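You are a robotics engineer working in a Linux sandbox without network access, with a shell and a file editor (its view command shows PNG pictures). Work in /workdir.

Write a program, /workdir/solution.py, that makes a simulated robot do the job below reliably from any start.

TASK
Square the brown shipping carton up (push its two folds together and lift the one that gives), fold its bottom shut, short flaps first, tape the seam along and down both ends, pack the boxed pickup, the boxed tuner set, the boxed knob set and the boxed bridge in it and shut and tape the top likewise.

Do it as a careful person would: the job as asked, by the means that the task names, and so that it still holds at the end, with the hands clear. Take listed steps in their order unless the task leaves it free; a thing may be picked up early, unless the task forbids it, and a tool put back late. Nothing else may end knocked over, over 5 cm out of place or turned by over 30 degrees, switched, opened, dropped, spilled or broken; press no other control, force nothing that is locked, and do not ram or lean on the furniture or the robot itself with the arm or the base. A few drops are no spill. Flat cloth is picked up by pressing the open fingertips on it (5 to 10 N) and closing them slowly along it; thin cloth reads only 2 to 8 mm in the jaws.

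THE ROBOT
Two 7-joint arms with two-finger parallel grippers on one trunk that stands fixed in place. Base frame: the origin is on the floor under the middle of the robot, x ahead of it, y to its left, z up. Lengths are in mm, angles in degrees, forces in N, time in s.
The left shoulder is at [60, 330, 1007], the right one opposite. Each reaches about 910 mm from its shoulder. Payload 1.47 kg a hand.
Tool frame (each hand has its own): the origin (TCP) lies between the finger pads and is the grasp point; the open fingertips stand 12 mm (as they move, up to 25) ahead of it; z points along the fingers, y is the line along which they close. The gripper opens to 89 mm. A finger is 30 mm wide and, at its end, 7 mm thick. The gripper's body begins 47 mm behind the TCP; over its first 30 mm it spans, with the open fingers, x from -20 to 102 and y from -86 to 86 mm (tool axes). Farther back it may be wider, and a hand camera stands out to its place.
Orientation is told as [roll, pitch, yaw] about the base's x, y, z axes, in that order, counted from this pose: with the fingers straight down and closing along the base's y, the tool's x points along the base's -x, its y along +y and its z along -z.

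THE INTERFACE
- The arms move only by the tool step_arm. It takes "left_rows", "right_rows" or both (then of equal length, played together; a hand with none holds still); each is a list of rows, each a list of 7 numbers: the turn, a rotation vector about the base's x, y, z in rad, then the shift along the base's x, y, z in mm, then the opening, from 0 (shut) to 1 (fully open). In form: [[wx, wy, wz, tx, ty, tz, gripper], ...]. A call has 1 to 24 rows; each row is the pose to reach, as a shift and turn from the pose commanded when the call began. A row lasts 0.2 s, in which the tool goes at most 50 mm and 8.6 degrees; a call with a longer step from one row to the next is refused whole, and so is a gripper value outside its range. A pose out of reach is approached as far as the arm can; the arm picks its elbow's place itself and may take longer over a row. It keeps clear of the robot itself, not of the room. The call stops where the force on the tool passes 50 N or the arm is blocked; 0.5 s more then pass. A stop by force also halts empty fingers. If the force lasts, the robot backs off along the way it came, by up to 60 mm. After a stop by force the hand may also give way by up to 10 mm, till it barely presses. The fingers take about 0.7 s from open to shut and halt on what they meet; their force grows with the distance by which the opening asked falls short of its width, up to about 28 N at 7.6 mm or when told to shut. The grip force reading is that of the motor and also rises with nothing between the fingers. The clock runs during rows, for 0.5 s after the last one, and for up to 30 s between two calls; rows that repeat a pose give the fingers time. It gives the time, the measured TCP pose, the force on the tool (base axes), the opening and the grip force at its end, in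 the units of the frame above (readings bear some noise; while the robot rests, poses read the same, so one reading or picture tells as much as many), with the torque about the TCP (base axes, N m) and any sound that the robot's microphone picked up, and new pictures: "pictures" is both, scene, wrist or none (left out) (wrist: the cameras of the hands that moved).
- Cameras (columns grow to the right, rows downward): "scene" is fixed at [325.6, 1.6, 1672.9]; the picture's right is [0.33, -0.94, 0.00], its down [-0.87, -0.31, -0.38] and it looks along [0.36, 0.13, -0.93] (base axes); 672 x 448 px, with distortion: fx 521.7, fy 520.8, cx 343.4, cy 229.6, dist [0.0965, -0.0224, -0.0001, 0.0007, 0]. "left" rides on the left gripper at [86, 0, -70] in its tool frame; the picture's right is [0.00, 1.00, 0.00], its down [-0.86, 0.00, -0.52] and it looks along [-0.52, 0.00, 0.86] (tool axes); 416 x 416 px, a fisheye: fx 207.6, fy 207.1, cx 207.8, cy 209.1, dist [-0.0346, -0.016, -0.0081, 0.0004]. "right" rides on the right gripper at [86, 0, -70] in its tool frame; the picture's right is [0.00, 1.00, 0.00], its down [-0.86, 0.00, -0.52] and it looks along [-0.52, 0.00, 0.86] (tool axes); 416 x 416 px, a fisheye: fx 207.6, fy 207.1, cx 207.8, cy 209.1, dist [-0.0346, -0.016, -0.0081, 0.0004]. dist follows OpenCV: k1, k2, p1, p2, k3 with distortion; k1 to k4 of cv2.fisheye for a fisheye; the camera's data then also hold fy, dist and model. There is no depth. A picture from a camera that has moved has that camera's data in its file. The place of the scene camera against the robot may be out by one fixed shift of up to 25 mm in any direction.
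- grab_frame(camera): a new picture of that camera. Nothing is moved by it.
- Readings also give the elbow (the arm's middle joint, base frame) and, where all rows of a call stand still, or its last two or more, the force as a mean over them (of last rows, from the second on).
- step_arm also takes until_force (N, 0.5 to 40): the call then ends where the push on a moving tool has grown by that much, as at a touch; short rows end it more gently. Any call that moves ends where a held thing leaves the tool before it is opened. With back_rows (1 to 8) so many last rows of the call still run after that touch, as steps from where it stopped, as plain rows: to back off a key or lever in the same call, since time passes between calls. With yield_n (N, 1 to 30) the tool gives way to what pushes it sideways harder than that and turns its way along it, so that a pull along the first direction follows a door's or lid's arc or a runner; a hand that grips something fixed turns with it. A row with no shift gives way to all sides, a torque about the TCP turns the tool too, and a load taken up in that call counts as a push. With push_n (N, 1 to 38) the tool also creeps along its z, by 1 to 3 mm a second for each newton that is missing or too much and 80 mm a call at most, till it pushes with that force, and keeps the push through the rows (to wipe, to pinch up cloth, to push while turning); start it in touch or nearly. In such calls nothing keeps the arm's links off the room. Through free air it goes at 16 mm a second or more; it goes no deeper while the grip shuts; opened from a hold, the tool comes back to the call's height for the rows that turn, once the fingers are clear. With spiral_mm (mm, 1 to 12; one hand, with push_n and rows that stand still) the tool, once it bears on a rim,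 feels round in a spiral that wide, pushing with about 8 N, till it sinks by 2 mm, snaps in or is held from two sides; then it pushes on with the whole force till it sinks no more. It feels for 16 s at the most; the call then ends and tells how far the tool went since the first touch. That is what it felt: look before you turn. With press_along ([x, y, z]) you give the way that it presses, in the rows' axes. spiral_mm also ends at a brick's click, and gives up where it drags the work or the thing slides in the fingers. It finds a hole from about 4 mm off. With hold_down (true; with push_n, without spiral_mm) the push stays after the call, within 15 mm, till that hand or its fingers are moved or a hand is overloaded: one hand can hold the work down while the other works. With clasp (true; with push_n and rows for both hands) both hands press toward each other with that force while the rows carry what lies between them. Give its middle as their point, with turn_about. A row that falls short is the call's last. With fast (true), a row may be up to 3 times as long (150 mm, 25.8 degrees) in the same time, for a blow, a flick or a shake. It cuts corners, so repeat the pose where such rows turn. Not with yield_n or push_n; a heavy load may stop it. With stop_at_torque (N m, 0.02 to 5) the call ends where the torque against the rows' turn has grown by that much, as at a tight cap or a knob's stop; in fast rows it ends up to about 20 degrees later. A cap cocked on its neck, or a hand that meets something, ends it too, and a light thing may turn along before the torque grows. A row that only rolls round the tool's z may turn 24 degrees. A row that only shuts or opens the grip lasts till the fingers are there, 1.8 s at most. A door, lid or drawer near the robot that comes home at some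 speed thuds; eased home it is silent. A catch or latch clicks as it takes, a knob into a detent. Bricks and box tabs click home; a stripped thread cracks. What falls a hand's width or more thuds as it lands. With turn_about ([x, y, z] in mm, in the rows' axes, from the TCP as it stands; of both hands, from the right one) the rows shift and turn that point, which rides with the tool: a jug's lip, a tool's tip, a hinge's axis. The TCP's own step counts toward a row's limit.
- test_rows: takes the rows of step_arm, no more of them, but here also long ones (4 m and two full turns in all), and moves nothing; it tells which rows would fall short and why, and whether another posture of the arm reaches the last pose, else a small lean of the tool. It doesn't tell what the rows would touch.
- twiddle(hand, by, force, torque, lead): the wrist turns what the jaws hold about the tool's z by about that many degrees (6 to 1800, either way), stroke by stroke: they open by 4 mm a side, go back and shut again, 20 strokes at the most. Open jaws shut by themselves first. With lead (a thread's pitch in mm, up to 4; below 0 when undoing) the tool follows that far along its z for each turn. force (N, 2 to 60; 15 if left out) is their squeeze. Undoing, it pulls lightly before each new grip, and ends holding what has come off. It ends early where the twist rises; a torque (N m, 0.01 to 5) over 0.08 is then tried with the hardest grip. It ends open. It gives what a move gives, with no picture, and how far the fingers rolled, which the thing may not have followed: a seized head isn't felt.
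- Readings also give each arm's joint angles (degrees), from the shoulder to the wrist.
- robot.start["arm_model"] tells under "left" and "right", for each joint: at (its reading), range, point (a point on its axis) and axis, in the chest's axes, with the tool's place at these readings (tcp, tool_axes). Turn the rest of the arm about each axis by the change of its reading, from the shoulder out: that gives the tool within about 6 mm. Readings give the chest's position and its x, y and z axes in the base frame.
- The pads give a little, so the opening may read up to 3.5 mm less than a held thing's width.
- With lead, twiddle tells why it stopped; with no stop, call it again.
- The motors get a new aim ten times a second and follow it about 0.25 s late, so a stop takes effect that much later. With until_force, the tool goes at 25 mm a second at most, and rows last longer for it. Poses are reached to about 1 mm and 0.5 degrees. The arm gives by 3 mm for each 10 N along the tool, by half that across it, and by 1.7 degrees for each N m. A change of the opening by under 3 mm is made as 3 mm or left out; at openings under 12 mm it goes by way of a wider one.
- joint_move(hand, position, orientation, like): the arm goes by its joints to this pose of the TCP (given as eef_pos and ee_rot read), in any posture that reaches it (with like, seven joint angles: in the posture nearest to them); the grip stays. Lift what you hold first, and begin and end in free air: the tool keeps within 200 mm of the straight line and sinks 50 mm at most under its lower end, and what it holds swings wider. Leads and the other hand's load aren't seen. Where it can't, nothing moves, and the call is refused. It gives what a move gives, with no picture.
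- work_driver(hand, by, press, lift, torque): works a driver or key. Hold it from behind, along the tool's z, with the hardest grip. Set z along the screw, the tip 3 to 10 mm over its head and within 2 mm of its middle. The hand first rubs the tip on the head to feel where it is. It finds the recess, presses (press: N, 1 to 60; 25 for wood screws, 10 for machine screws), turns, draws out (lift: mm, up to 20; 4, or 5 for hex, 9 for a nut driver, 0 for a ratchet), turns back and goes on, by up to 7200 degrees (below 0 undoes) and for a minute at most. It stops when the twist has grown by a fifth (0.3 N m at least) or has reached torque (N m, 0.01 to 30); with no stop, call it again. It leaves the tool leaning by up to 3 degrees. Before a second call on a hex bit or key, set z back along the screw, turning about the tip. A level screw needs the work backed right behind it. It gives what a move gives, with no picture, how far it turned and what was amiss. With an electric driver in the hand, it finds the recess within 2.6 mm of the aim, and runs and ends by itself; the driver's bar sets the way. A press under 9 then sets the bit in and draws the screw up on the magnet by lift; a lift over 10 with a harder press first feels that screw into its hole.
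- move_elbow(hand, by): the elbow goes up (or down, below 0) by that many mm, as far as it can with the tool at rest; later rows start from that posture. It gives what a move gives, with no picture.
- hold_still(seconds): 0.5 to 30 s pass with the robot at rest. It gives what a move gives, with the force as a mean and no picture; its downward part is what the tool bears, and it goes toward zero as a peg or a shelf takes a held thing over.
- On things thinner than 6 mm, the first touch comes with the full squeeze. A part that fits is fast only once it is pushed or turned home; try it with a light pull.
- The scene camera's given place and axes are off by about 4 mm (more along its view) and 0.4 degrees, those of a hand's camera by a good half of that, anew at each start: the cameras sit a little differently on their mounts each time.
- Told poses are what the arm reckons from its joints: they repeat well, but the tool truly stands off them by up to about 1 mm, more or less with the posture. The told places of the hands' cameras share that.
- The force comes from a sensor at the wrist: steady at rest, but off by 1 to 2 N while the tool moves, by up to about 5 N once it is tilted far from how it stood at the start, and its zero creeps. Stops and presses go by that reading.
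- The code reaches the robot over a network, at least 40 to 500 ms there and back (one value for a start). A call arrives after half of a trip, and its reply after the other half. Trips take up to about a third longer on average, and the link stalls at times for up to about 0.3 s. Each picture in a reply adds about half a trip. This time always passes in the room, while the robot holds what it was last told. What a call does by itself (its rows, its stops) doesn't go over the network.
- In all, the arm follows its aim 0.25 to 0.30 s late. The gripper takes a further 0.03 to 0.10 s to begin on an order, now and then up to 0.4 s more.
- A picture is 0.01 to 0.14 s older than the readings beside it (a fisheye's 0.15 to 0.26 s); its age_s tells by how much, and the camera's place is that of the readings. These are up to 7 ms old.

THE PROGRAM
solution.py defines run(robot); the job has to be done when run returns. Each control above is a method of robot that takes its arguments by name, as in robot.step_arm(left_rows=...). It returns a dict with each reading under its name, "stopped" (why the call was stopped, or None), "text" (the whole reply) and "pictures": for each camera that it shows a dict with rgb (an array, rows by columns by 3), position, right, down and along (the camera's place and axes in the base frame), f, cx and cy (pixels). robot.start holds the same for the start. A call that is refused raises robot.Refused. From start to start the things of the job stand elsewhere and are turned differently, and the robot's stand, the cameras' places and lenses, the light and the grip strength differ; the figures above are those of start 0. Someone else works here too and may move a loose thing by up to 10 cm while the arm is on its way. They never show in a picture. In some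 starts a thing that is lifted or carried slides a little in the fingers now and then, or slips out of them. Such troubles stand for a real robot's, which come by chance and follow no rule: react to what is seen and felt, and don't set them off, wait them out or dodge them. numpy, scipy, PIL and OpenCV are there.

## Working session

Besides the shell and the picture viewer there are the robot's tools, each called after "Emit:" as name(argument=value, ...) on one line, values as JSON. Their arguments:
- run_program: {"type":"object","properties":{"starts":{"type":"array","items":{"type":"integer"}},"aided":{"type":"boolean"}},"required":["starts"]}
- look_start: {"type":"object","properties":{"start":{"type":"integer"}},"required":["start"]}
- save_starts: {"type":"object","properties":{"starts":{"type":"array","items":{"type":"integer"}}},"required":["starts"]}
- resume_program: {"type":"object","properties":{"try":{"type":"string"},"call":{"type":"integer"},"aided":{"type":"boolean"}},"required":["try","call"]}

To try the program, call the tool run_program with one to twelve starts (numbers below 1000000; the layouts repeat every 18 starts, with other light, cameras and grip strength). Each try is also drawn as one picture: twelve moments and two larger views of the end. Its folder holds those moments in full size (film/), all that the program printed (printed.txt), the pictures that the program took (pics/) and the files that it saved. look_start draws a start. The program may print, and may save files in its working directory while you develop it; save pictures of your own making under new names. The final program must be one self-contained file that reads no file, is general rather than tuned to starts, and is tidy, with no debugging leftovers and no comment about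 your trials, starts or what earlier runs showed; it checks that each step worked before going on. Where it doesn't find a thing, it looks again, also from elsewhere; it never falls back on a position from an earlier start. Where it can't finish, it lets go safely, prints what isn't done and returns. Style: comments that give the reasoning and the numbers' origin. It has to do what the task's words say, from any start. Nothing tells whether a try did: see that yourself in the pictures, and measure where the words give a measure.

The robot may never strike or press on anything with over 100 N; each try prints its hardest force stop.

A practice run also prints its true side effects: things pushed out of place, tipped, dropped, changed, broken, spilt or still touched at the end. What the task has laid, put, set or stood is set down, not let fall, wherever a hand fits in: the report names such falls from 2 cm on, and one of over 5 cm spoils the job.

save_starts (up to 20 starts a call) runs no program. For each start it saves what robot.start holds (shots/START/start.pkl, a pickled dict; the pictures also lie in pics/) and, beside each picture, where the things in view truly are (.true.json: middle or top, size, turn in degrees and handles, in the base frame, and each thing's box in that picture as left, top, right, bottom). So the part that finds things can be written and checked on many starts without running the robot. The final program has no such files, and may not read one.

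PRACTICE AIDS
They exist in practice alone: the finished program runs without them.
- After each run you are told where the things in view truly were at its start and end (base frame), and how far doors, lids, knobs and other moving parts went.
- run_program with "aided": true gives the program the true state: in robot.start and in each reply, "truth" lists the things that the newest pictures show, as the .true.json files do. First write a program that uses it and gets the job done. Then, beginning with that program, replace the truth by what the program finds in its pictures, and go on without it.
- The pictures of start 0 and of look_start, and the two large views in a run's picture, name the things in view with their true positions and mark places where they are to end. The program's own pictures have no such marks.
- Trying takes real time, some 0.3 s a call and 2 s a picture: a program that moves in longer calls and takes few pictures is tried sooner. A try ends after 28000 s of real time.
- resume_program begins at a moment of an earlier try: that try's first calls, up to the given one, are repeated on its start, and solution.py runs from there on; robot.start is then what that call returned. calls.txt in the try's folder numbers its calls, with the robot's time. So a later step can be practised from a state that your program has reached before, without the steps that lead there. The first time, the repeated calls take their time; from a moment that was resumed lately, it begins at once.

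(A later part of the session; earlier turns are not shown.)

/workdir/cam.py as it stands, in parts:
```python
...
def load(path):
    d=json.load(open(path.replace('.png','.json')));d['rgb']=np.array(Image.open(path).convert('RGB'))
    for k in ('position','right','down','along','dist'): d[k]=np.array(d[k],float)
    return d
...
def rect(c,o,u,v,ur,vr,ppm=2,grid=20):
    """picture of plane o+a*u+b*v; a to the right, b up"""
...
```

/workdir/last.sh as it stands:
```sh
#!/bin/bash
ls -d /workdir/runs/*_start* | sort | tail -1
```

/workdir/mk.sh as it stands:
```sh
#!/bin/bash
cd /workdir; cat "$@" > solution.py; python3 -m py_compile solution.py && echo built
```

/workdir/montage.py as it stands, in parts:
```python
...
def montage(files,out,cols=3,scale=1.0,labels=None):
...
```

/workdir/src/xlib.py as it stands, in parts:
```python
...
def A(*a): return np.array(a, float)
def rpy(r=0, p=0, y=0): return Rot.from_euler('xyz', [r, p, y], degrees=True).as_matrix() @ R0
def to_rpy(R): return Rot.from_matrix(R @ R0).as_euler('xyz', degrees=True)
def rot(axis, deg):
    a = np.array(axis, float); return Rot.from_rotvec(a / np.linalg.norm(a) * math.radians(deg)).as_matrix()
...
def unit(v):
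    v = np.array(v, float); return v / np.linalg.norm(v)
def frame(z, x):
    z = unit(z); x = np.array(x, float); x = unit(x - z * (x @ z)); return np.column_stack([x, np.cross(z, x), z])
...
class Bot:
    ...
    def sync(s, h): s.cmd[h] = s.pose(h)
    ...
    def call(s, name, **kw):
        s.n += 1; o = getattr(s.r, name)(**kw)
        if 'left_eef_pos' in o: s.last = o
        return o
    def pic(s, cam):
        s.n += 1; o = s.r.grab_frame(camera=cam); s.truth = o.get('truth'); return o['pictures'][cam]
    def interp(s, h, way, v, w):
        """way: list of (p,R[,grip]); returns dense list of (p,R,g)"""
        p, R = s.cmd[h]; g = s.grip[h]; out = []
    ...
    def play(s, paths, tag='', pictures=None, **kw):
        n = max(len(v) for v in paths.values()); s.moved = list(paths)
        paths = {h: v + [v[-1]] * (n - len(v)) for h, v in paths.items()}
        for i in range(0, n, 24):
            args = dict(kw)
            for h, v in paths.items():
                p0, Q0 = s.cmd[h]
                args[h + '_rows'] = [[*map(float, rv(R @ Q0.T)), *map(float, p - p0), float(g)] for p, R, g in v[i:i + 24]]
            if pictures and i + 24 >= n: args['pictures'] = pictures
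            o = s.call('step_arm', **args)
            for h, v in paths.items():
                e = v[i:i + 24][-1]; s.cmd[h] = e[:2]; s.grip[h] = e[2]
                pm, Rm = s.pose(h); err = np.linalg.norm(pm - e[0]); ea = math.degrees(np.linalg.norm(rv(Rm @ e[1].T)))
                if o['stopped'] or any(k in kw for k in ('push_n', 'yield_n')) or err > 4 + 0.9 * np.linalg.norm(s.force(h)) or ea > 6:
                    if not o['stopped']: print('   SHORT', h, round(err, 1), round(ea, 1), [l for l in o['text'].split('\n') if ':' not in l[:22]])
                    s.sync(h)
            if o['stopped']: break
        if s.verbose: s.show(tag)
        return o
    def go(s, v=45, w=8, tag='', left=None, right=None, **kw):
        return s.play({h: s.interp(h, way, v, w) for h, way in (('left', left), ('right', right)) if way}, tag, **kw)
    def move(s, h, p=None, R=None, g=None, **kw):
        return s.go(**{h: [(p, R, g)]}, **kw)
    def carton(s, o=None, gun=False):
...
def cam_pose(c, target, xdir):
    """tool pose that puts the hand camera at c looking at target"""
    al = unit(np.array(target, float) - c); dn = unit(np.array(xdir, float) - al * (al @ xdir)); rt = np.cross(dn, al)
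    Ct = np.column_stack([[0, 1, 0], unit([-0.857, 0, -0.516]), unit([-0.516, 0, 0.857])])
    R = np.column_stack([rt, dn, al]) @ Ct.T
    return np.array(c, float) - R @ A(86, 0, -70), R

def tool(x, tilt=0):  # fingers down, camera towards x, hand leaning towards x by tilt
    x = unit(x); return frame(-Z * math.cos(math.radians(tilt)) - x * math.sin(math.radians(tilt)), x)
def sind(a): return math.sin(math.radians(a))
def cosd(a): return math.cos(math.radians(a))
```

Emit:
resume_program(try="006_start13", call=8, aided=true)

```text
start 13: the program ran to its end; ended at 42 s after 11 calls; force stops 0; side effects: none; picture: runs/010_start13/film.png
truly, at the start (base frame, mm): boxed pickup middle [668.0, 209.0, 758.0], turned -90.0 degrees; brown shipping carton inside top [437.0, 99.0, 818.0], turned -95.0 degrees; boxed tuner set middle [670.0, 69.0, 757.0], turned -102.0 degrees; boxed knob set middle [658.0, -58.0, 755.0], turned 115.0 degrees; boxed bridge middle [736.0, -169.0, 754.0], turned 46.0 degrees; brown shipping carton left wall middle [484.0, 125.0, 748.0], turned to 2.0 degrees (shut 90.0, open 0.0); brown shipping carton left bottom flap middle [400.0, 133.0, 748.0], turned to 0.0 degrees (shut 90.0, open 0.0); brown shipping carton left top flap middle [569.0, 118.0, 748.0], turned to 0.0 degrees (shut 90.0, open 0.0); brown shipping carton back wall middle [469.0, -54.0, 751.0], turned to 178.0 degrees (shut 90.0, open 0.0); brown shipping carton front bottom flap middle [393.0, 103.0, 742.0], turned to 0.0 degrees (shut 90.0, open 0.0); brown shipping carton back bottom flap middle [381.0, -47.0, 751.0], turned to 0.0 degrees (shut 90.0, open 0.0); wound copper coil middle [605.0, 400.0, 746.0], turned -90.0 degrees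; brown shipping carton front top flap middle [570.0, 88.0, 742.0], turned to 0.0 degrees (shut 90.0, open 0.0); brown shipping carton back top flap middle [558.0, -61.0, 751.0], turned to 0.0 degrees (shut 90.0, open 0.0); red tape gun middle [544.0, -301.0, 769.0], turned -1.0 degrees; flat ceramic magnet middle [655.0, 400.0, 743.0], turned -90.0 degrees
truly, at the end (base frame, mm): brown shipping carton middle [476.0, 0.0, 742.0], turned -95.0 degrees; boxed pickup middle [668.0, 209.0, 758.0], turned -90.0 degrees; boxed tuner set middle [670.0, 69.0, 757.0], turned -102.0 degrees; boxed bridge middle [736.0, -169.0, 754.0], turned 46.0 degrees; brown shipping carton right wall middle [466.0, -117.0, 818.0], turned to 81.6 degrees (shut 90.0, open 0.0); brown shipping carton right bottom flap middle [381.0, -110.0, 817.0], turned to -0.0 degrees (shut 90.0, open 0.0); brown shipping carton back wall middle [474.0, -21.0, 894.0], turned to 98.4 degrees (shut 90.0, open 0.0); brown shipping carton right top flap middle [551.0, -124.0, 817.0], turned to -0.0 degrees (shut 90.0, open 0.0); brown shipping carton back bottom flap middle [385.0, -14.0, 894.0], turned to 0.0 degrees (shut 90.0, open 0.0); brown shipping carton back top flap middle [562.0, -28.0, 894.0], turned to 0.0 degrees (shut 90.0, open 0.0); red tape gun middle [544.0, -301.0, 769.0], turned -1.0 degrees; wound copper coil middle [605.0, 400.0, 746.0], turned -90.0 degrees; brown shipping carton left wall middle [483.0, 96.0, 818.0], turned to 81.6 degrees (shut 90.0, open 0.0); flat ceramic magnet middle [655.0, 400.0, 743.0], turned -90.0 degrees; brown shipping carton front bottom flap middle [387.0, 7.0, 742.0], turned to 0.0 degrees (shut 90.0, open 0.0); brown shipping carton left bottom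 flap middle [399.0, 103.0, 818.0], turned to -0.0 degrees (shut 90.0, open 0.0)
truly, parts that move: brown shipping carton left wall turns from 90 (shut) to 0 (open) degrees: 2 at the start, 2 to 135 on the way, 81.6 at the end; brown shipping carton left bottom flap turns from 90 (shut) to 0 (open) degrees: 0 at the start, 0 to 0 on the way, -0 at the end; brown shipping carton left top flap turns from 90 (shut) to 0 (open) degrees: 0 at the start, 0 to 0 on the way, -0 at the end; brown shipping carton back wall turns from 90 (shut) to 0 (open) degrees: 178 at the start, 45 to 178 on the way, 98.4 at the end; brown shipping carton front bottom flap turns from 90 (shut) to 0 (open) degrees: 0 at the start, 0 to 0 on the way, 0 at the end; brown shipping carton back bottom flap turns from 90 (shut) to 0 (open) degrees: 0 at the start, 0 to 0 on the way, 0 at the end; brown shipping carton front top flap turns from 90 (shut) to 0 (open) degrees: 0 at the start, 0 to 1 on the way, 0.9 at the end; brown shipping carton back top flap turns from 90 (shut) to 0 (open) degrees: 0 at the start, 0 to 0 on the way, 0 at the end
[1]  t=20.2    l 491.4 218.0 765.4 | -0 1 -94 | F 1.0 27.4 5.3 | w 62.3  r 460.4 -169.1 762.7 | 1 1 85 | F -4.2 -30.5 8.0 | w 62.6
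[2]  t=22.2    l 491.5 220.0 763.8 | -0 0 -94 | F 0.3 11.8 1.6 | w 61.9  r 461.6 -150.3 833.1 | 1 0 85 | F -1.5 -13.3 4.9 | w 62.3
      leftW=29.9 root[482.0, 100.0, 742.0] yaw-95.0 tilt0
[3]  t=23.9    l 490.9 218.6 763.6 | -0 0 -95 | F 0.3 5.1 -1.5 | w 61.9  r 464.8 -114.0 872.6 | 0 0 85 | F -0.1 -4.9 2.8 | w 61.9
      leftW=53.5 root[481.0, 97.0, 742.0] yaw-95.0 tilt0
[4]  t=26.4    l 483.7 127.8 763.7 | -0 0 -95 | F 0.1 3.4 -1.4 | w 61.9  r 457.2 -202.3 871.6 | 0 -0 85 | F -0.1 -3.1 1.7 | w 61.9
      leftW=54.5 root[474.0, 6.0, 742.0] yaw-95.0 tilt0
[5]  t=28.5    l 484.4 133.8 768.8 | 0 -25 -95 | F -0.4 2.4 -1.1 | w 61.9  r 457.1 -201.9 871.5 | 0 -0 85 | F 0.0 -2.5 0.7 | w 61.9
[6]  t=31.7    l 485.0 136.5 769.5 | 0 -26 -94 | F 0.0 4.9 -1.1 | w 61.9  r 468.2 -71.7 911.7 | -0 48 85 | F 0.8 -4.4 3.2 | w 61.9
      frontT=1 leftW=114.6 root[475.0, -22.0, 751.0] yaw-95.0 tilt5
[7]  t=33.8    l 500.4 333.1 969.1 | 0 -25 -94 | F -0.2 -0.3 0.1 | w 61.9  r 467.3 -70.2 910.9 | 0 48 85 | F -0.2 -0.9 1.0 | w 61.9
      frontT=0.9 leftW=109.3 root[474.0, -18.0, 742.0] yaw-95.0 tilt0
[8]  t=35.7    r 471.6 -15.8 890.2 | 0 48 85 | F -0.1 -0.6 1.4 | w 61.9
      frontT=0.9 leftW=126.8 root[475.0, -5.0, 742.0] yaw-95.0 tilt0
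[9]  t=37.4    r 478.0 17.3 875.4 | 0 49 85 | F -5.5 -14.6 39.9 | w 64.1
      frontT=0.9 leftW=135 root[480.0, 12.0, 742.0] yaw-95.0 tilt0
[10]  t=38.9 STOP:stopped in row 5 (right hand): the held thing left the tool; the commanded pose is now the   r 472.2 -11.9 891.7 | 0 48 86 | F -1.0 0.1 1.4 | w 61.9
      frontT=0.9 leftW=125.7 root[476.0, 2.0, 742.0] yaw-95.0 tilt0
[11]  t=42.0    r 459.5 -181.6 952.7 | 0 48 85 | F 0.0 -0.1 0.4 | w 61.9
      leftW=81.6 root[476.0, 0.0, 742.0] yaw-95.0 tilt0
```

```bash
cd /workdir
cat $(./last.sh)/calls.txt | tail -3
cat > src/e6.py <<'E'
def run(robot):
    b = Bot(robot)
    u = unit(A(0.08, 0.997, 0)); v = np.cross(u, Z)
    top = A(474, -21, 896); H = top - 50.5 * v - 3.5 * Z
    RL = tool(u, 35)
    b.go(left=[(top + 75 * u + 20 * v + 60 * Z, RL, 0.7), (top + 75 * u + 20 * v + 28 * Z, RL)], right=[(A(380, -200, 1000), tool(-u, 0), 0.0)])
    b.move('left', b.cmd['left'][0] - 20 * Z, until_force=3); b.move('left', b.cmd['left'][0] - 2 * Z, pictures='scene'); b.carton()
    def fp(be, back=0):
        el = max(0, 45 - be / 2); z = v * cosd(el) - Z * sind(el); R = frame(z, -u)
        n = -v * sind(be) + Z * cosd(be); pt = H - 40 * u + 50 * (-v * cosd(be) - Z * sind(be)) + (3.5 + 5 + back) * n
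        return pt - 20 * z, R
    b.go(right=[fp(0, 50), fp(0, 3)], pictures='scene'); b.carton()
    def fold(a0, a1):
        b.go(right=[fp(a) for a in np.linspace(a0, a1, 2 + int(abs(a1 - a0) / 8))[1:]] + [fp(a1)] * 3, pictures='both'); b.carton()
    fold(0, 20); fold(20, 45); fold(45, 0); fold(0, 70); fold(70, 92); fold(92, 70); fold(70, 20); fold(20, 120); fold(120, 140); fold(140, 60)
E
./mk.sh src/xlib.py src/e6.py
```

```text
17 37.4 s step_arm
18 38.9 s step_arm
19 42.0 s step_arm
built
```

Emit:
resume_program(try="010_start13", call=19, aided=true)

```text
start 13: the program ran to its end; ended at 75 s after 14 calls; force stops 0; side effects: order back is still touched; picture: runs/011_start13/film.png
truly, at the start (base frame, mm): boxed pickup middle [668.0, 209.0, 758.0], turned -90.0 degrees; brown shipping carton inside top [437.0, 99.0, 818.0], turned -95.0 degrees; boxed tuner set middle [670.0, 69.0, 757.0], turned -102.0 degrees; boxed knob set middle [658.0, -58.0, 755.0], turned 115.0 degrees; boxed bridge middle [736.0, -169.0, 754.0], turned 46.0 degrees; brown shipping carton left wall middle [484.0, 125.0, 748.0], turned to 2.0 degrees (shut 90.0, open 0.0); brown shipping carton left bottom flap middle [400.0, 133.0, 748.0], turned to 0.0 degrees (shut 90.0, open 0.0); brown shipping carton left top flap middle [569.0, 118.0, 748.0], turned to 0.0 degrees (shut 90.0, open 0.0); brown shipping carton back wall middle [469.0, -54.0, 751.0], turned to 178.0 degrees (shut 90.0, open 0.0); brown shipping carton front bottom flap middle [393.0, 103.0, 742.0], turned to 0.0 degrees (shut 90.0, open 0.0); brown shipping carton back bottom flap middle [381.0, -47.0, 751.0], turned to 0.0 degrees (shut 90.0, open 0.0); wound copper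 coil middle [605.0, 400.0, 746.0], turned -90.0 degrees; brown shipping carton front top flap middle [570.0, 88.0, 742.0], turned to 0.0 degrees (shut 90.0, open 0.0); brown shipping carton back top flap middle [558.0, -61.0, 751.0], turned to 0.0 degrees (shut 90.0, open 0.0); red tape gun middle [544.0, -301.0, 769.0], turned -1.0 degrees; flat ceramic magnet middle [655.0, 400.0, 743.0], turned -90.0 degrees
truly, at the end (base frame, mm): brown shipping carton middle [541.0, 17.0, 742.0], turned -64.0 degrees; boxed pickup middle [668.0, 209.0, 758.0], turned -90.0 degrees; brown shipping carton inside top [501.0, -2.0, 818.0], turned -64.0 degrees; boxed tuner set middle [694.0, 86.0, 757.0], turned -86.0 degrees; boxed knob set middle [721.0, -45.0, 755.0], turned 81.0 degrees; boxed bridge middle [736.0, -169.0, 754.0], turned 46.0 degrees; brown shipping carton back wall middle [547.0, 4.0, 895.0], turned to 95.8 degrees (shut 90.0, open 0.0); brown shipping carton back bottom flap middle [471.0, -33.0, 878.0], turned to 26.2 degrees (shut 90.0, open 0.0); brown shipping carton left wall middle [498.0, 107.0, 818.0], turned to 84.2 degrees (shut 90.0, open 0.0); brown shipping carton left bottom flap middle [421.0, 70.0, 818.0], turned to -0.0 degrees (shut 90.0, open 0.0); brown shipping carton back top flap middle [627.0, 42.0, 895.0], turned to 0.0 degrees (shut 90.0, open 0.0); brown shipping carton front bottom flap middle [461.0, -21.0, 742.0], turned to 0.2 degrees (shut 90.0, open 0.0); brown shipping carton left top flap middle [575.0, 144.0, 818.0], turned to -0.0 degrees (shut 90.0, open 0.0); brown shipping carton right bottom flap middle [514.0, -123.0, 818.0], turned to -1.5 degrees (shut 90.0, open 0.0); brown shipping carton right wall middle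 [590.0, -86.0, 818.0], turned to 84.3 degrees (shut 90.0, open 0.0); brown shipping carton front top flap middle [621.0, 55.0, 743.0], turned to 1.3 degrees (shut 90.0, open 0.0)
truly, parts that move: brown shipping carton left wall turns from 90 (shut) to 0 (open) degrees: 2 at the start, 2 to 135 on the way, 84.2 at the end; brown shipping carton left bottom flap turns from 90 (shut) to 0 (open) degrees: 0 at the start, 0 to 0 on the way, -0 at the end; brown shipping carton left top flap turns from 90 (shut) to 0 (open) degrees: 0 at the start, 0 to 0 on the way, -0 at the end; brown shipping carton back wall turns from 90 (shut) to 0 (open) degrees: 178 at the start, 45 to 178 on the way, 95.8 at the end; brown shipping carton front bottom flap turns from 90 (shut) to 0 (open) degrees: 0 at the start, 0 to 0.2 on the way, 0.2 at the end; brown shipping carton back bottom flap turns from 90 (shut) to 0 (open) degrees: 0 at the start, 0 to 51.8 on the way, 26.2 at the end; brown shipping carton front top flap turns from 90 (shut) to 0 (open) degrees: 0 at the start, 0 to 1.8 on the way, 1.3 at the end; brown shipping carton back top flap turns from 90 (shut) to 0 (open) degrees: 0 at the start, 0 to 0 on the way, 0 at the end
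[1]  t=44.4    l 499.9 52.3 923.6 | 0 -35 -95 | F 0.1 -0.2 0.5 | w 61.9  r 379.7 -199.9 999.5 | 0 0 86 | F -0.4 -0.5 -0.1 | w 0.0
[2]  t=45.5 STOP:stopped in row 1 (left hand): the force on the tool changed by as much as was asked; the c   l 500.3 53.1 921.8 | 0 -35 -95 | F 0.4 -0.4 1.1 | w 61.9
[3]  t=46.4    l 500.3 51.4 921.6 | 0 -35 -95 | F -0.4 -0.7 3.2 | w 61.9
      frontT=0.9 leftW=80.7 root[476.0, 0.0, 742.0] yaw-95.0 tilt0
[4]  t=48.7    r 355.8 -51.2 917.6 | -45 0 85 | F -0.6 -0.1 0.1 | w 0.0
      frontT=0.9 leftW=80.8 root[476.0, 0.0, 742.0] yaw-95.0 tilt0
[5]  t=50.6    r 354.0 -50.2 896.8 | -55 -0 86 | F -0.5 0.2 6.5 | w 0.0
      backB=17.7 frontB=0.1 frontT=0.9 leftW=80.4 rightB=-0.4 root[476.0, 1.0, 742.0] yaw-95.0 tilt0
[6]  t=52.7    r 360.7 -51.9 873.0 | -68 -0 85 | F -2.4 0.0 7.9 | w 0.0
      backB=41.7 frontB=0.2 frontT=0.9 leftW=79.9 rightB=-5.2 root[476.0, 1.0, 742.0] yaw-95.0 tilt0
[7]  t=55.3    r 356.3 -51.7 914.7 | -45 -0 86 | F -0.4 0.1 -0.1 | w 0.0
      backB=19.1 frontB=0.2 frontT=0.9 leftW=80 rightB=-1.5 root[476.0, 1.0, 742.0] yaw-94.0 tilt0
[8]  t=58.4    r 376.0 -55.4 854.6 | -80 -0 85 | F -3.8 -1.1 6.9 | w 0.0
      backB=51.8 frontB=0.2 frontT=0.9 leftW=79.1 rightB=-9.1 root[487.0, 6.0, 742.0] yaw-89.0 tilt0
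[9]  t=60.4    r 394.1 -56.9 844.8 | -90 -0 85 | F -3.5 -1.6 4.7 | w 0.0
      backB=51.2 frontB=0.2 frontT=0.9 leftW=78.5 rightB=-9.5 root[505.0, 15.0, 742.0] yaw-81.0 tilt0
[10]  t=62.3    r 375.2 -53.2 851.6 | -80 -0 86 | F -2.2 -0.1 0.2 | w 0.0
      backB=36.8 frontB=0.2 frontT=0.9 leftW=78.3 rightB=-5.3 root[505.0, 15.0, 742.0] yaw-81.0 tilt0
[11]  t=65.0    r 353.6 -50.8 894.6 | -55 0 86 | F -0.3 -0.3 -0.3 | w 0.0
      backB=26.6 frontB=0.2 frontT=0.9 leftW=78.2 rightB=-2.9 root[505.0, 15.0, 742.0] yaw-81.0 tilt0
[12]  t=69.0    r 417.2 -57.5 843.7 | -90 0 85 | F -3.8 -2.6 -1.8 | w 0.0
      backB=31.1 frontB=0.2 frontT=0.9 leftW=81.9 rightB=-1.8 root[529.0, 17.0, 742.0] yaw-70.0 tilt1
[13]  t=71.2    r 433.1 -59.8 852.3 | -90 0 85 | F -4.7 -4.0 -2.9 | w 0.0
      backB=26.5 frontB=0.2 frontT=1.8 leftW=84.7 rightB=-1.5 root[541.0, 17.0, 743.0] yaw-64.0 tilt2
[14]  t=74.8    r 368.6 -52.6 857.9 | -75 0 86 | F -0.6 -0.2 0.0 | w 0.0
      backB=26.2 frontB=0.2 frontT=1.3 leftW=84.2 rightB=-1.5 root[541.0, 17.0, 742.0] yaw-64.0 tilt0
```

```bash
cd /workdir
cat > src/e7.py <<'E'
def run(robot):
    b = Bot(robot)
    p, R = cam_pose(A(480, -110, 1180), A(480, -110, 860), Y)
    print(p, to_rpy(R))
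    b.go(left=[(A(480, 100, 1130), rpy(0, 0, 90)), (p, R)], right=[(A(480, -100, 900), rpy(0, 0, -90)), (A(480, -20, 880), frame(Y, -Z) @ rot(Z, 0))])
    b.move('right', None, frame(Y, Z) if False else frame(Y, -Z), 1.0); b.pic('left'); print(b.last['right_joint angles'])
    b.move('right', None, None, 0.5); b.pic('left')
    b.move('right', None, None, 0.0); b.pic('left')
    b.move('right', None, frame(Y, X), 0.0); b.pic('left'); print(b.last['right_joint angles'])
    b.move('right', None, frame(Y, Z), 1.0); b.pic('left'); print(b.last['right_joint angles'])
    b.move('right', None, frame(Y, X), 1.0); b.move('right', A(480, 100, 880)); b.pic('left'); b.pic('scene')
E
./mk.sh src/xlib.py src/e7.py
```

```text
built
```

Emit:
run_program(starts=[13])

```text
start 13: the program crashed; ended at 5 s after 2 calls; force stops 0; side effects: none; picture: runs/012_start13/film.png
truly, at the start (base frame, mm): boxed pickup middle [668.0, 209.0, 758.0], turned -90.0 degrees; brown shipping carton inside top [437.0, 99.0, 818.0], turned -95.0 degrees; boxed tuner set middle [670.0, 69.0, 757.0], turned -102.0 degrees; boxed knob set middle [658.0, -58.0, 755.0], turned 115.0 degrees; boxed bridge middle [736.0, -169.0, 754.0], turned 46.0 degrees; brown shipping carton left wall middle [484.0, 125.0, 748.0], turned to 2.0 degrees (shut 90.0, open 0.0); brown shipping carton left bottom flap middle [400.0, 133.0, 748.0], turned to 0.0 degrees (shut 90.0, open 0.0); brown shipping carton left top flap middle [569.0, 118.0, 748.0], turned to 0.0 degrees (shut 90.0, open 0.0); brown shipping carton back wall middle [469.0, -54.0, 751.0], turned to 178.0 degrees (shut 90.0, open 0.0); brown shipping carton front bottom flap middle [393.0, 103.0, 742.0], turned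 to 0.0 degrees (shut 90.0, open 0.0); brown shipping carton back bottom flap middle [381.0, -47.0, 751.0], turned to 0.0 degrees (shut 90.0, open 0.0); wound copper coil middle [605.0, 400.0, 746.0], turned -90.0 degrees; brown shipping carton front top flap middle [570.0, 88.0, 742.0], turned to 0.0 degrees (shut 90.0, open 0.0); brown shipping carton back top flap middle [558.0, -61.0, 751.0], turned to 0.0 degrees (shut 90.0, open 0.0); red tape gun middle [544.0, -301.0, 769.0], turned -1.0 degrees; flat ceramic magnet middle [655.0, 400.0, 743.0], turned -90.0 degrees
truly, at the end (base frame, mm): boxed pickup middle [668.0, 209.0, 758.0], turned -90.0 degrees; brown shipping carton inside top [437.0, 99.0, 818.0], turned -95.0 degrees; boxed tuner set middle [670.0, 69.0, 757.0], turned -102.0 degrees; boxed knob set middle [658.0, -58.0, 755.0], turned 115.0 degrees; boxed bridge middle [736.0, -169.0, 754.0], turned 46.0 degrees; brown shipping carton back wall middle [469.0, -54.0, 751.0], turned to 178.0 degrees (shut 90.0, open 0.0); brown shipping carton back top flap middle [558.0, -61.0, 751.0], turned to 0.0 degrees (shut 90.0, open 0.0); brown shipping carton back bottom flap middle [381.0, -47.0, 751.0], turned to 0.0 degrees (shut 90.0, open 0.0); brown shipping carton front top flap middle [570.0, 88.0, 742.0], turned to 0.0 degrees (shut 90.0, open 0.0); brown shipping carton left wall middle [484.0, 125.0, 748.0], turned to 2.0 degrees (shut 90.0, open 0.0); brown shipping carton front bottom flap middle [393.0, 103.0, 742.0], turned to 0.0 degrees (shut 90.0, open 0.0); red tape gun middle [544.0, -301.0, 769.0], turned -1.0 degrees; brown shipping carton left top flap middle [569.0, 118.0, 748.0], turned to 0.0 degrees (shut 90.0, open 0.0);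 brown shipping carton left bottom flap middle [400.0, 133.0, 748.0], turned to 0.0 degrees (shut 90.0, open 0.0)
truly, parts that move: brown shipping carton left wall turns from 90 (shut) to 0 (open) degrees: 2 at the start, 2 to 2 on the way, 2 at the end; brown shipping carton left bottom flap turns from 90 (shut) to 0 (open) degrees: 0 at the start, 0 to 0 on the way, 0 at the end; brown shipping carton left top flap turns from 90 (shut) to 0 (open) degrees: 0 at the start, 0 to 0 on the way, 0 at the end; brown shipping carton back wall turns from 90 (shut) to 0 (open) degrees: 178 at the start, 178 to 178 on the way, 178 at the end; brown shipping carton front bottom flap turns from 90 (shut) to 0 (open) degrees: 0 at the start, 0 to 0 on the way, 0 at the end; brown shipping carton back bottom flap turns from 90 (shut) to 0 (open) degrees: 0 at the start, 0 to 0 on the way, 0 at the end; brown shipping carton front top flap turns from 90 (shut) to 0 (open) degrees: 0 at the start, 0 to 0 on the way, 0 at the end; brown shipping carton back top flap turns from 90 (shut) to 0 (open) degrees: 0 at the start, 0 to 0 on the way, 0 at the end
[ 480.   -72.4 1075.7] [ 0.  31.1 90. ]
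   SHORT left 21.3 3.9 ['left hand out of reach, approached as far as the arm can: row 17 (row 17: the arm would meet the other arm; short by 21.0 mm and 4.0 degrees)', "left joints allow a turn about the tool's z of: [100.0, -260.0]", "right joints allow a turn about the tool's z of: [310.0, -110.0]"]
   SHORT right 25.1 54.7 ['left hand out of reach, approached as far as the arm can: row 17 (row 17: the arm would meet the other arm; short by 21.0 mm and 4.0 degrees)', "left joints allow a turn about the tool's z of: [100.0, -260.0]", "right joints allow a turn about the tool's z of: [310.0, -110.0]"]
Traceback (most recent call last):
  File "solution.py", line 103, in run
    b.go(left=[(A(480, 100, 1130), rpy(0, 0, 90)), (p, R)], right=[(A(480, -100, 900), rpy(0, 0, -90)), (A(480, -20, 880), frame(Y, -Z) @ rot(Z, 0))])
    ~~~~^^^^^^^^^^^^^^^^^^^^^^^^^^^^^^^^^^^^^^^^^^^^^^^^^^^^^^^^^^^^^^^^^^^^^^^^^^^^^^^^^^^^^^^^^^^^^^^^^^^^^^^^^^^^^^^^^^^^^^^^^^^^^^^^^^^^^^^^^^^^^^
  File "solution.py", line 70, in go
    return s.play({h: s.interp(h, way, v, w) for h, way in (('left', left), ('right', right)) if way}, tag, **kw)
           ~~~~~~^^^^^^^^^^^^^^^^^^^^^^^^^^^^^^^^^^^^^^^^^^^^^^^^^^^^^^^^^^^^^^^^^^^^^^^^^^^^^^^^^^^^^^^^^^^^^^^^
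  File "solution.py", line 59, in play
    o = s.call('step_arm', **args)
  File "solution.py", line 34, in call
    s.n += 1; o = getattr(s.r, name)(**kw)
                  ~~~~~~~~~~~~~~~~~~^^^^^^
Refused: row 1 steps farther than a row can; nothing moved
```

```bash
cd /workdir; python3 - <<'E'
s=open('src/xlib.py').read()
s=s.replace("""[l for l in o['text'].split('\\n') if ':' not in l[:22]])
                    s.sync(h)
            if o['stopped']: break""","""[l[:200] for l in o['text'].split('\\n') if 'reach' in l])
                    s.sync(h); brk = True
            if brk: break""")
s=s.replace("            o = s.call('step_arm', **args)\n","            o = s.call('step_arm', **args); brk = False\n")
s=s.replace("if not o['stopped']: print('   SHORT'","if not o['stopped'] and not any(k in kw for k in ('push_n', 'yield_n')): print('   SHORT'")
open('src/xlib.py','w').write(s)
E
cat > src/e7.py <<'E'
def run(robot):
    b = Bot(robot)
    b.go(right=[(A(450, -200, 950), rpy(45, 0, 0)), (A(480, -60, 870), frame(Y, -X))])
    b.go(left=[(A(480, 100, 1130), rpy(0, 0, 90)), (A(480, -10, 1060), None)])
    b.pic('left'); print(b.last['right_joint angles'])
    b.move('right', None, None, 0.5); b.pic('left')
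    b.move('right', None, frame(Y, Z), 0.5); b.move('right', None, None, 1.0); b.pic('left'); print(b.last['right_joint angles'])
    b.move('right', None, None, 0.5); b.pic('left')
    b.move('right', None, None, 0.0); b.pic('left')
    b.move('right', A(480, 0, 870), frame(Y, -X), 0.0); b.pic('left'); b.pic('scene')
E
./mk.sh src/xlib.py src/e7.py
```

```text
built
```

Emit:
run_program(starts=[13], aided=true)

```text
start 13: the program ran to its end; ended at 19 s after 15 calls; force stops 0; side effects: order gun is still touched; picture: runs/013_start13/film.png
truly, at the start (base frame, mm): boxed pickup middle [668.0, 209.0, 758.0], turned -90.0 degrees; brown shipping carton inside top [437.0, 99.0, 818.0], turned -95.0 degrees; boxed tuner set middle [670.0, 69.0, 757.0], turned -102.0 degrees; boxed knob set middle [658.0, -58.0, 755.0], turned 115.0 degrees; boxed bridge middle [736.0, -169.0, 754.0], turned 46.0 degrees; brown shipping carton left wall middle [484.0, 125.0, 748.0], turned to 2.0 degrees (shut 90.0, open 0.0); brown shipping carton left bottom flap middle [400.0, 133.0, 748.0], turned to 0.0 degrees (shut 90.0, open 0.0); brown shipping carton left top flap middle [569.0, 118.0, 748.0], turned to 0.0 degrees (shut 90.0, open 0.0); brown shipping carton back wall middle [469.0, -54.0, 751.0], turned to 178.0 degrees (shut 90.0, open 0.0); brown shipping carton front bottom flap middle [393.0, 103.0, 742.0], turned to 0.0 degrees (shut 90.0, open 0.0); brown shipping carton back bottom flap middle [381.0, -47.0, 751.0], turned to 0.0 degrees (shut 90.0, open 0.0); wound copper coil middle [605.0, 400.0, 746.0], turned -90.0 degrees; brown shipping carton front top flap middle [570.0, 88.0, 742.0], turned to 0.0 degrees (shut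 90.0, open 0.0); brown shipping carton back top flap middle [558.0, -61.0, 751.0], turned to 0.0 degrees (shut 90.0, open 0.0); red tape gun middle [544.0, -301.0, 769.0], turned -1.0 degrees; flat ceramic magnet middle [655.0, 400.0, 743.0], turned -90.0 degrees
truly, at the end (base frame, mm): boxed pickup middle [668.0, 209.0, 758.0], turned -90.0 degrees; brown shipping carton inside top [437.0, 99.0, 818.0], turned -95.0 degrees; boxed tuner set middle [670.0, 69.0, 757.0], turned -102.0 degrees; boxed knob set middle [658.0, -58.0, 755.0], turned 115.0 degrees; boxed bridge middle [736.0, -169.0, 754.0], turned 46.0 degrees; brown shipping carton back wall middle [469.0, -54.0, 751.0], turned to 178.0 degrees (shut 90.0, open 0.0); brown shipping carton back top flap middle [558.0, -61.0, 751.0], turned to 0.0 degrees (shut 90.0, open 0.0); brown shipping carton back bottom flap middle [381.0, -47.0, 751.0], turned to 0.0 degrees (shut 90.0, open 0.0); brown shipping carton left wall middle [484.0, 125.0, 748.0], turned to 2.0 degrees (shut 90.0, open 0.0); brown shipping carton front top flap middle [570.0, 88.0, 742.0], turned to 0.0 degrees (shut 90.0, open 0.0); brown shipping carton front bottom flap middle [393.0, 103.0, 742.0], turned to 0.0 degrees (shut 90.0, open 0.0); brown shipping carton left top flap middle [569.0, 118.0, 748.0], turned to 0.0 degrees (shut 90.0, open 0.0); brown shipping carton left bottom flap middle [400.0, 133.0, 748.0], turned to 0.0 degrees (shut 90.0, open 0.0); red tape gun middle [550.0, -307.0, 773.0], turned -12.0 degrees; wound copper coil middle [605.0, 400.0, 746.0], turned -90.0 degrees
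truly, parts that move: brown shipping carton left wall turns from 90 (shut) to 0 (open) degrees: 2 at the start, 2 to 2 on the way, 2 at the end; brown shipping carton left bottom flap turns from 90 (shut) to 0 (open) degrees: 0 at the start, 0 to 0 on the way, 0 at the end; brown shipping carton left top flap turns from 90 (shut) to 0 (open) degrees: 0 at the start, 0 to 0 on the way, 0 at the end; brown shipping carton back wall turns from 90 (shut) to 0 (open) degrees: 178 at the start, 178 to 178 on the way, 178 at the end; brown shipping carton front bottom flap turns from 90 (shut) to 0 (open) degrees: 0 at the start, 0 to 0 on the way, 0 at the end; brown shipping carton back bottom flap turns from 90 (shut) to 0 (open) degrees: 0 at the start, 0 to 0 on the way, 0 at the end; brown shipping carton front top flap turns from 90 (shut) to 0 (open) degrees: 0 at the start, 0 to 0 on the way, 0 at the end; brown shipping carton back top flap turns from 90 (shut) to 0 (open) degrees: 0 at the start, 0 to 0 on the way, 0 at the end
[1]  t=3.1    r 479.9 -59.8 869.4 | 90 -0 0 | F -0.6 -0.1 -0.1 | w 88.9
[2]  t=6.8    l 481.1 -9.4 1060.1 | 0 -0 90 | F -0.1 -0.1 0.1 | w 88.9
[105.2, -111.3, -107.9, 133.1, -31.7, 28.8, -175.3]
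[4]  t=8.2    r 479.6 -60.3 870.3 | 90 -0 -0 | F -0.7 0.8 -0.1 | w 44.3
[6]  t=11.3    r 479.7 -59.9 869.9 | -94 90 176 | F -0.6 0.6 0.1 | w 44.3
[7]  t=12.6    r 479.6 -60.0 869.9 | -87 90 -177 | F -0.7 0.5 -0.1 | w 88.9
[110.3, -94.3, -106.9, 134.8, 4.7, 24.6, -111.4]
[9]  t=14.0    r 479.6 -60.0 869.9 | -88 90 -178 | F -0.7 0.6 0.0 | w 45.4
[11]  t=15.3    r 479.6 -60.0 869.9 | -87 90 -178 | F -0.8 0.4 -0.1 | w 0.0
[13]  t=18.5    r 480.2 0.1 870.1 | 90 -0 0 | F -0.6 0.3 0.1 | w 0.0
```

```bash
cd /workdir; ls runs/013_start13/pics/*.png | tr '\n' ' '; python3 - <<'E'
import sys,glob;sys.path.insert(0,'/workdir')
from cam import *; from montage import montage
X,Y,Z=np.eye(3)
ims=[]
fs=sorted(glob.glob('/workdir/runs/013_start13/pics/*left.png'))[1:]
for k,f in enumerate(fs):
    c=load(f);c['rgb']=(255*(c['rgb']/255.)**0.6).astype(np.uint8)
    if k==1: continue
    ims.append(rect(c,(480,0 if k==5 else -60,870),X,Y,(-130,130),(-260,40),2.3,20))
ims.append(Image.open(sorted(glob.glob('/workdir/runs/013_start13/pics/*scene.png'))[-1]).crop((70,0,668,448)))
montage(ims,'/workdir/tmp/m1.png',3)
E
```

```text
runs/013_start13/pics/000_left.png runs/013_start13/pics/000_right.png runs/013_start13/pics/000_scene.png runs/013_start13/pics/004_left.png runs/013_start13/pics/006_left.png runs/013_start13/pics/010_left.png runs/013_start13/pics/012_left.png runs/013_start13/pics/014_left.png runs/013_start13/pics/017_left.png runs/013_start13/pics/018_scene.png 
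```

View /workdir/tmp/m1.png

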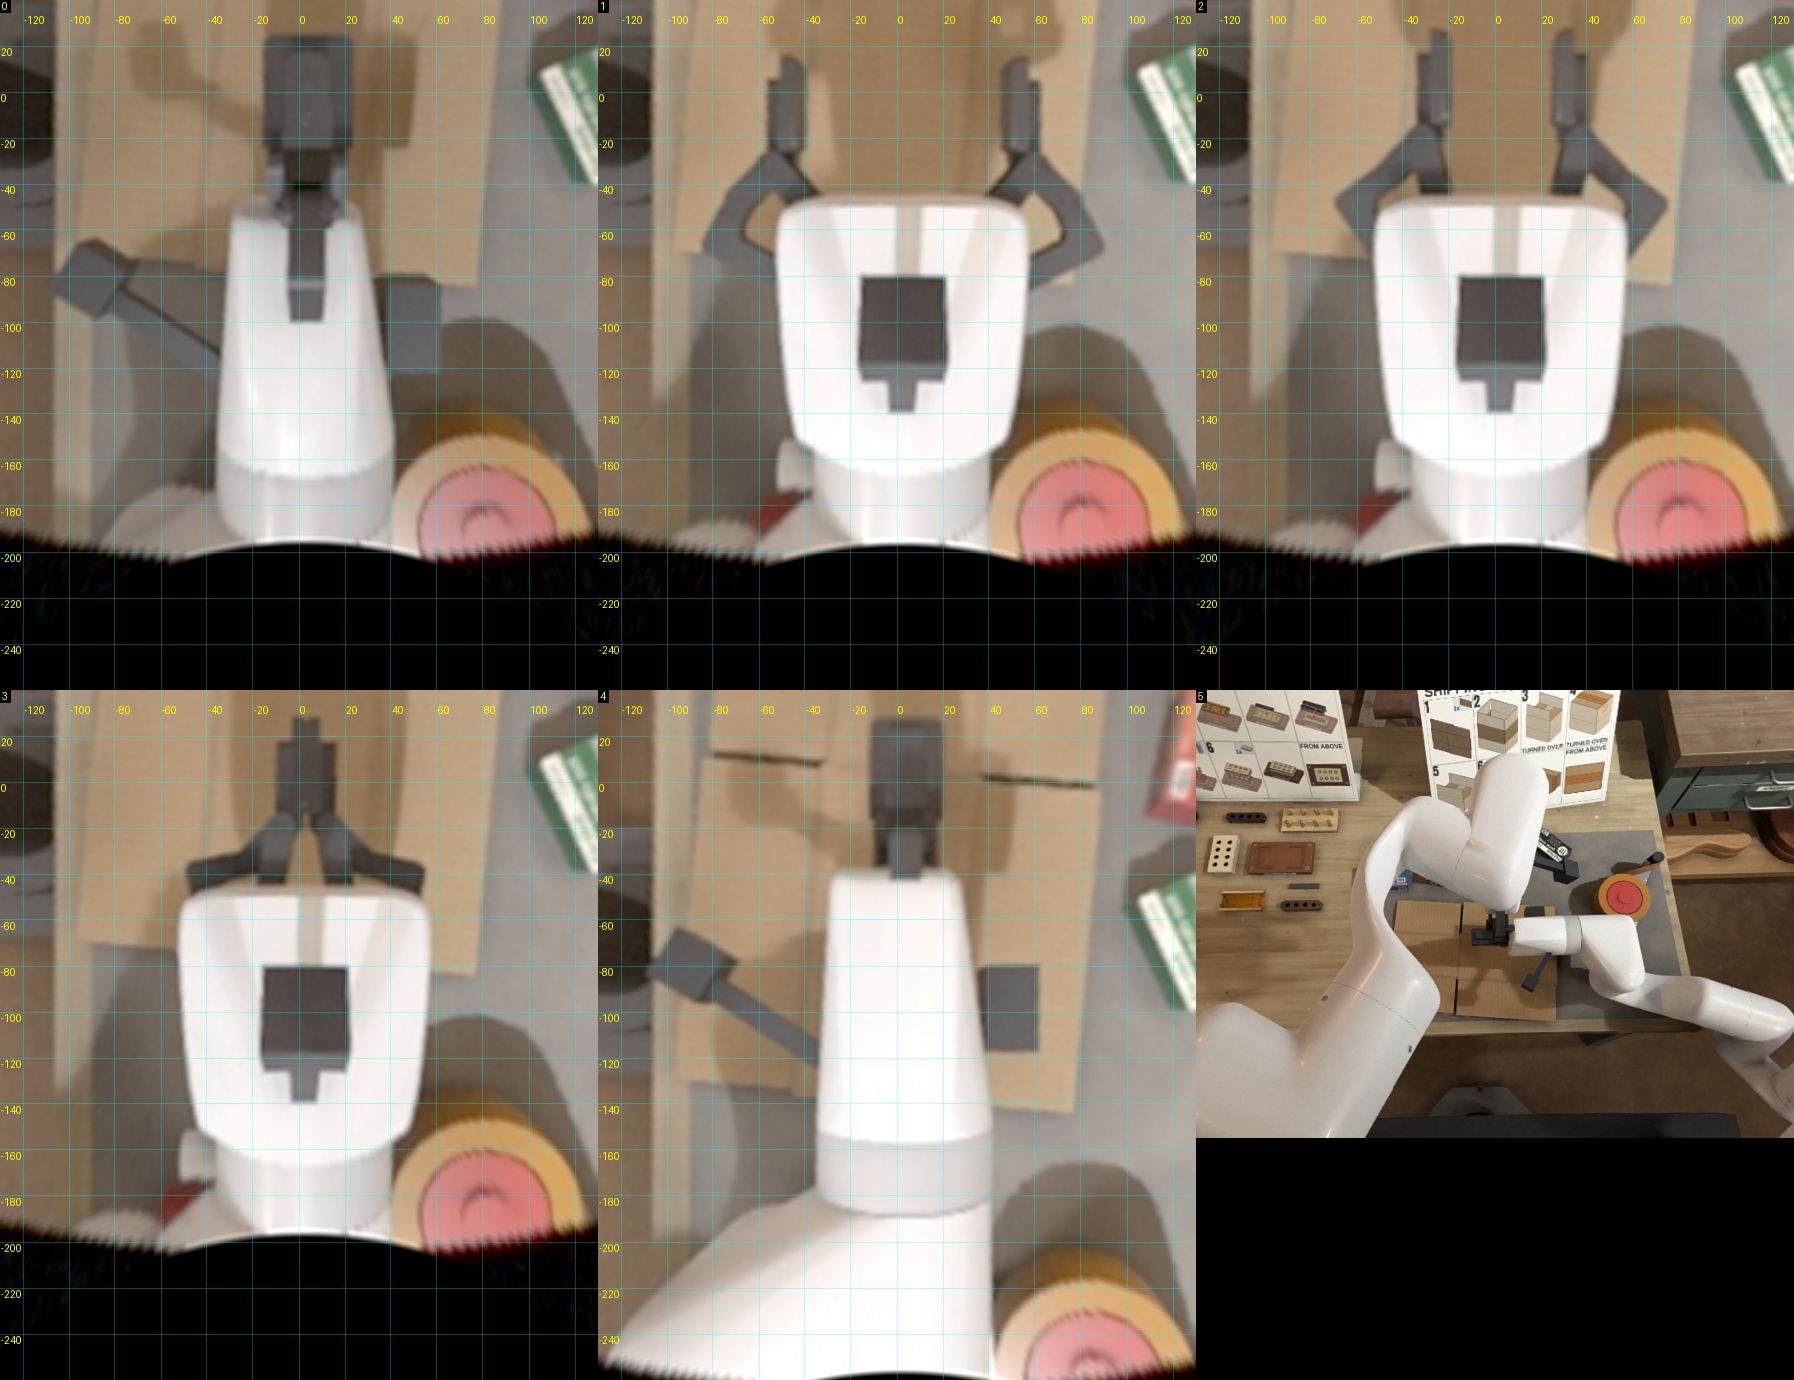

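```bash
cd /workdir
python3 - <<'E'
s=open('/workdir/src/xlib.py').read()
s=s.replace("        if 'left_eef_pos' in o: s.last = o\n","""        if 'left_eef_pos' in o:
            import json
            open('log.jsonl', 'a').write(json.dumps({'name': name, 'kw': kw, 'before': {h: s.last[h + '_joint angles'] for h in ('left', 'right')}, 'o': {k: v for k, v in o.items() if k not in ('pictures',)}}, default=lambda x: np.asarray(x).tolist()) + '\\n')
            s.last = o
""")
s+='''
def gun_pose(roller, s, alpha):
    gx = -(cosd(alpha) * s + sind(alpha) * Z); gy = -sind(alpha) * s + cosd(alpha) * Z; gz = np.cross(gx, gy)
    return roller - 205.5 * gx + 33.5 * gy, frame(-gz, gx)
'''
open('/workdir/src/xlib.py','w').write(s)
E
cat > src/e8.py <<'E'
def run(robot):
    b = Bot(robot)
    b.go(right=[(A(480, -280, 950), rpy(0, 0, -100), 0.6), (A(479.7, -316.9, 860), rpy(0, 0, -181)), (A(479.7, -316.9, 770), None)],
         left=[(A(470, 200, 950), rpy(0, 0, 130), 0.7), (A(470, 130, 800), tool(Y, 25))])
    b.move('right', g=0.0); b.pic('right')
    b.move('left', A(470, 130, 760), until_force=3); b.move('left', b.cmd['left'][0] - 4 * Z)
    s = -X
    b.go(right=[(A(480, -317, 900), None), (A(440, -250, 1000), None), gun_pose(A(560, -60, 830), s, 60), gun_pose(A(560, -60, 780), s, 60)], v=30, pictures='both'); print(b.last['right_joint angles'])
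    b.carton(gun=True)
    b.move('right', *gun_pose(A(560, -60, 750), s, 60), until_force=3)
    z = b.cmd['right'][0][2] - gun_pose(A(560, -60, 0), s, 60)[0][2]; print('z', z)
    b.move('right', *gun_pose(A(560, -60, z - 4), s, 60)); b.pic('left')
    for x in (550, 530, 490):
        b.move('right', *gun_pose(A(x, -60, z - 4), s, 60), v=6, pictures='scene'); b.carton(); print(b.last['right_ft_torque'])
    b.pic('left')
    print(b.last['text'])
E
./mk.sh src/xlib.py src/e8.py
```

```text
built
```

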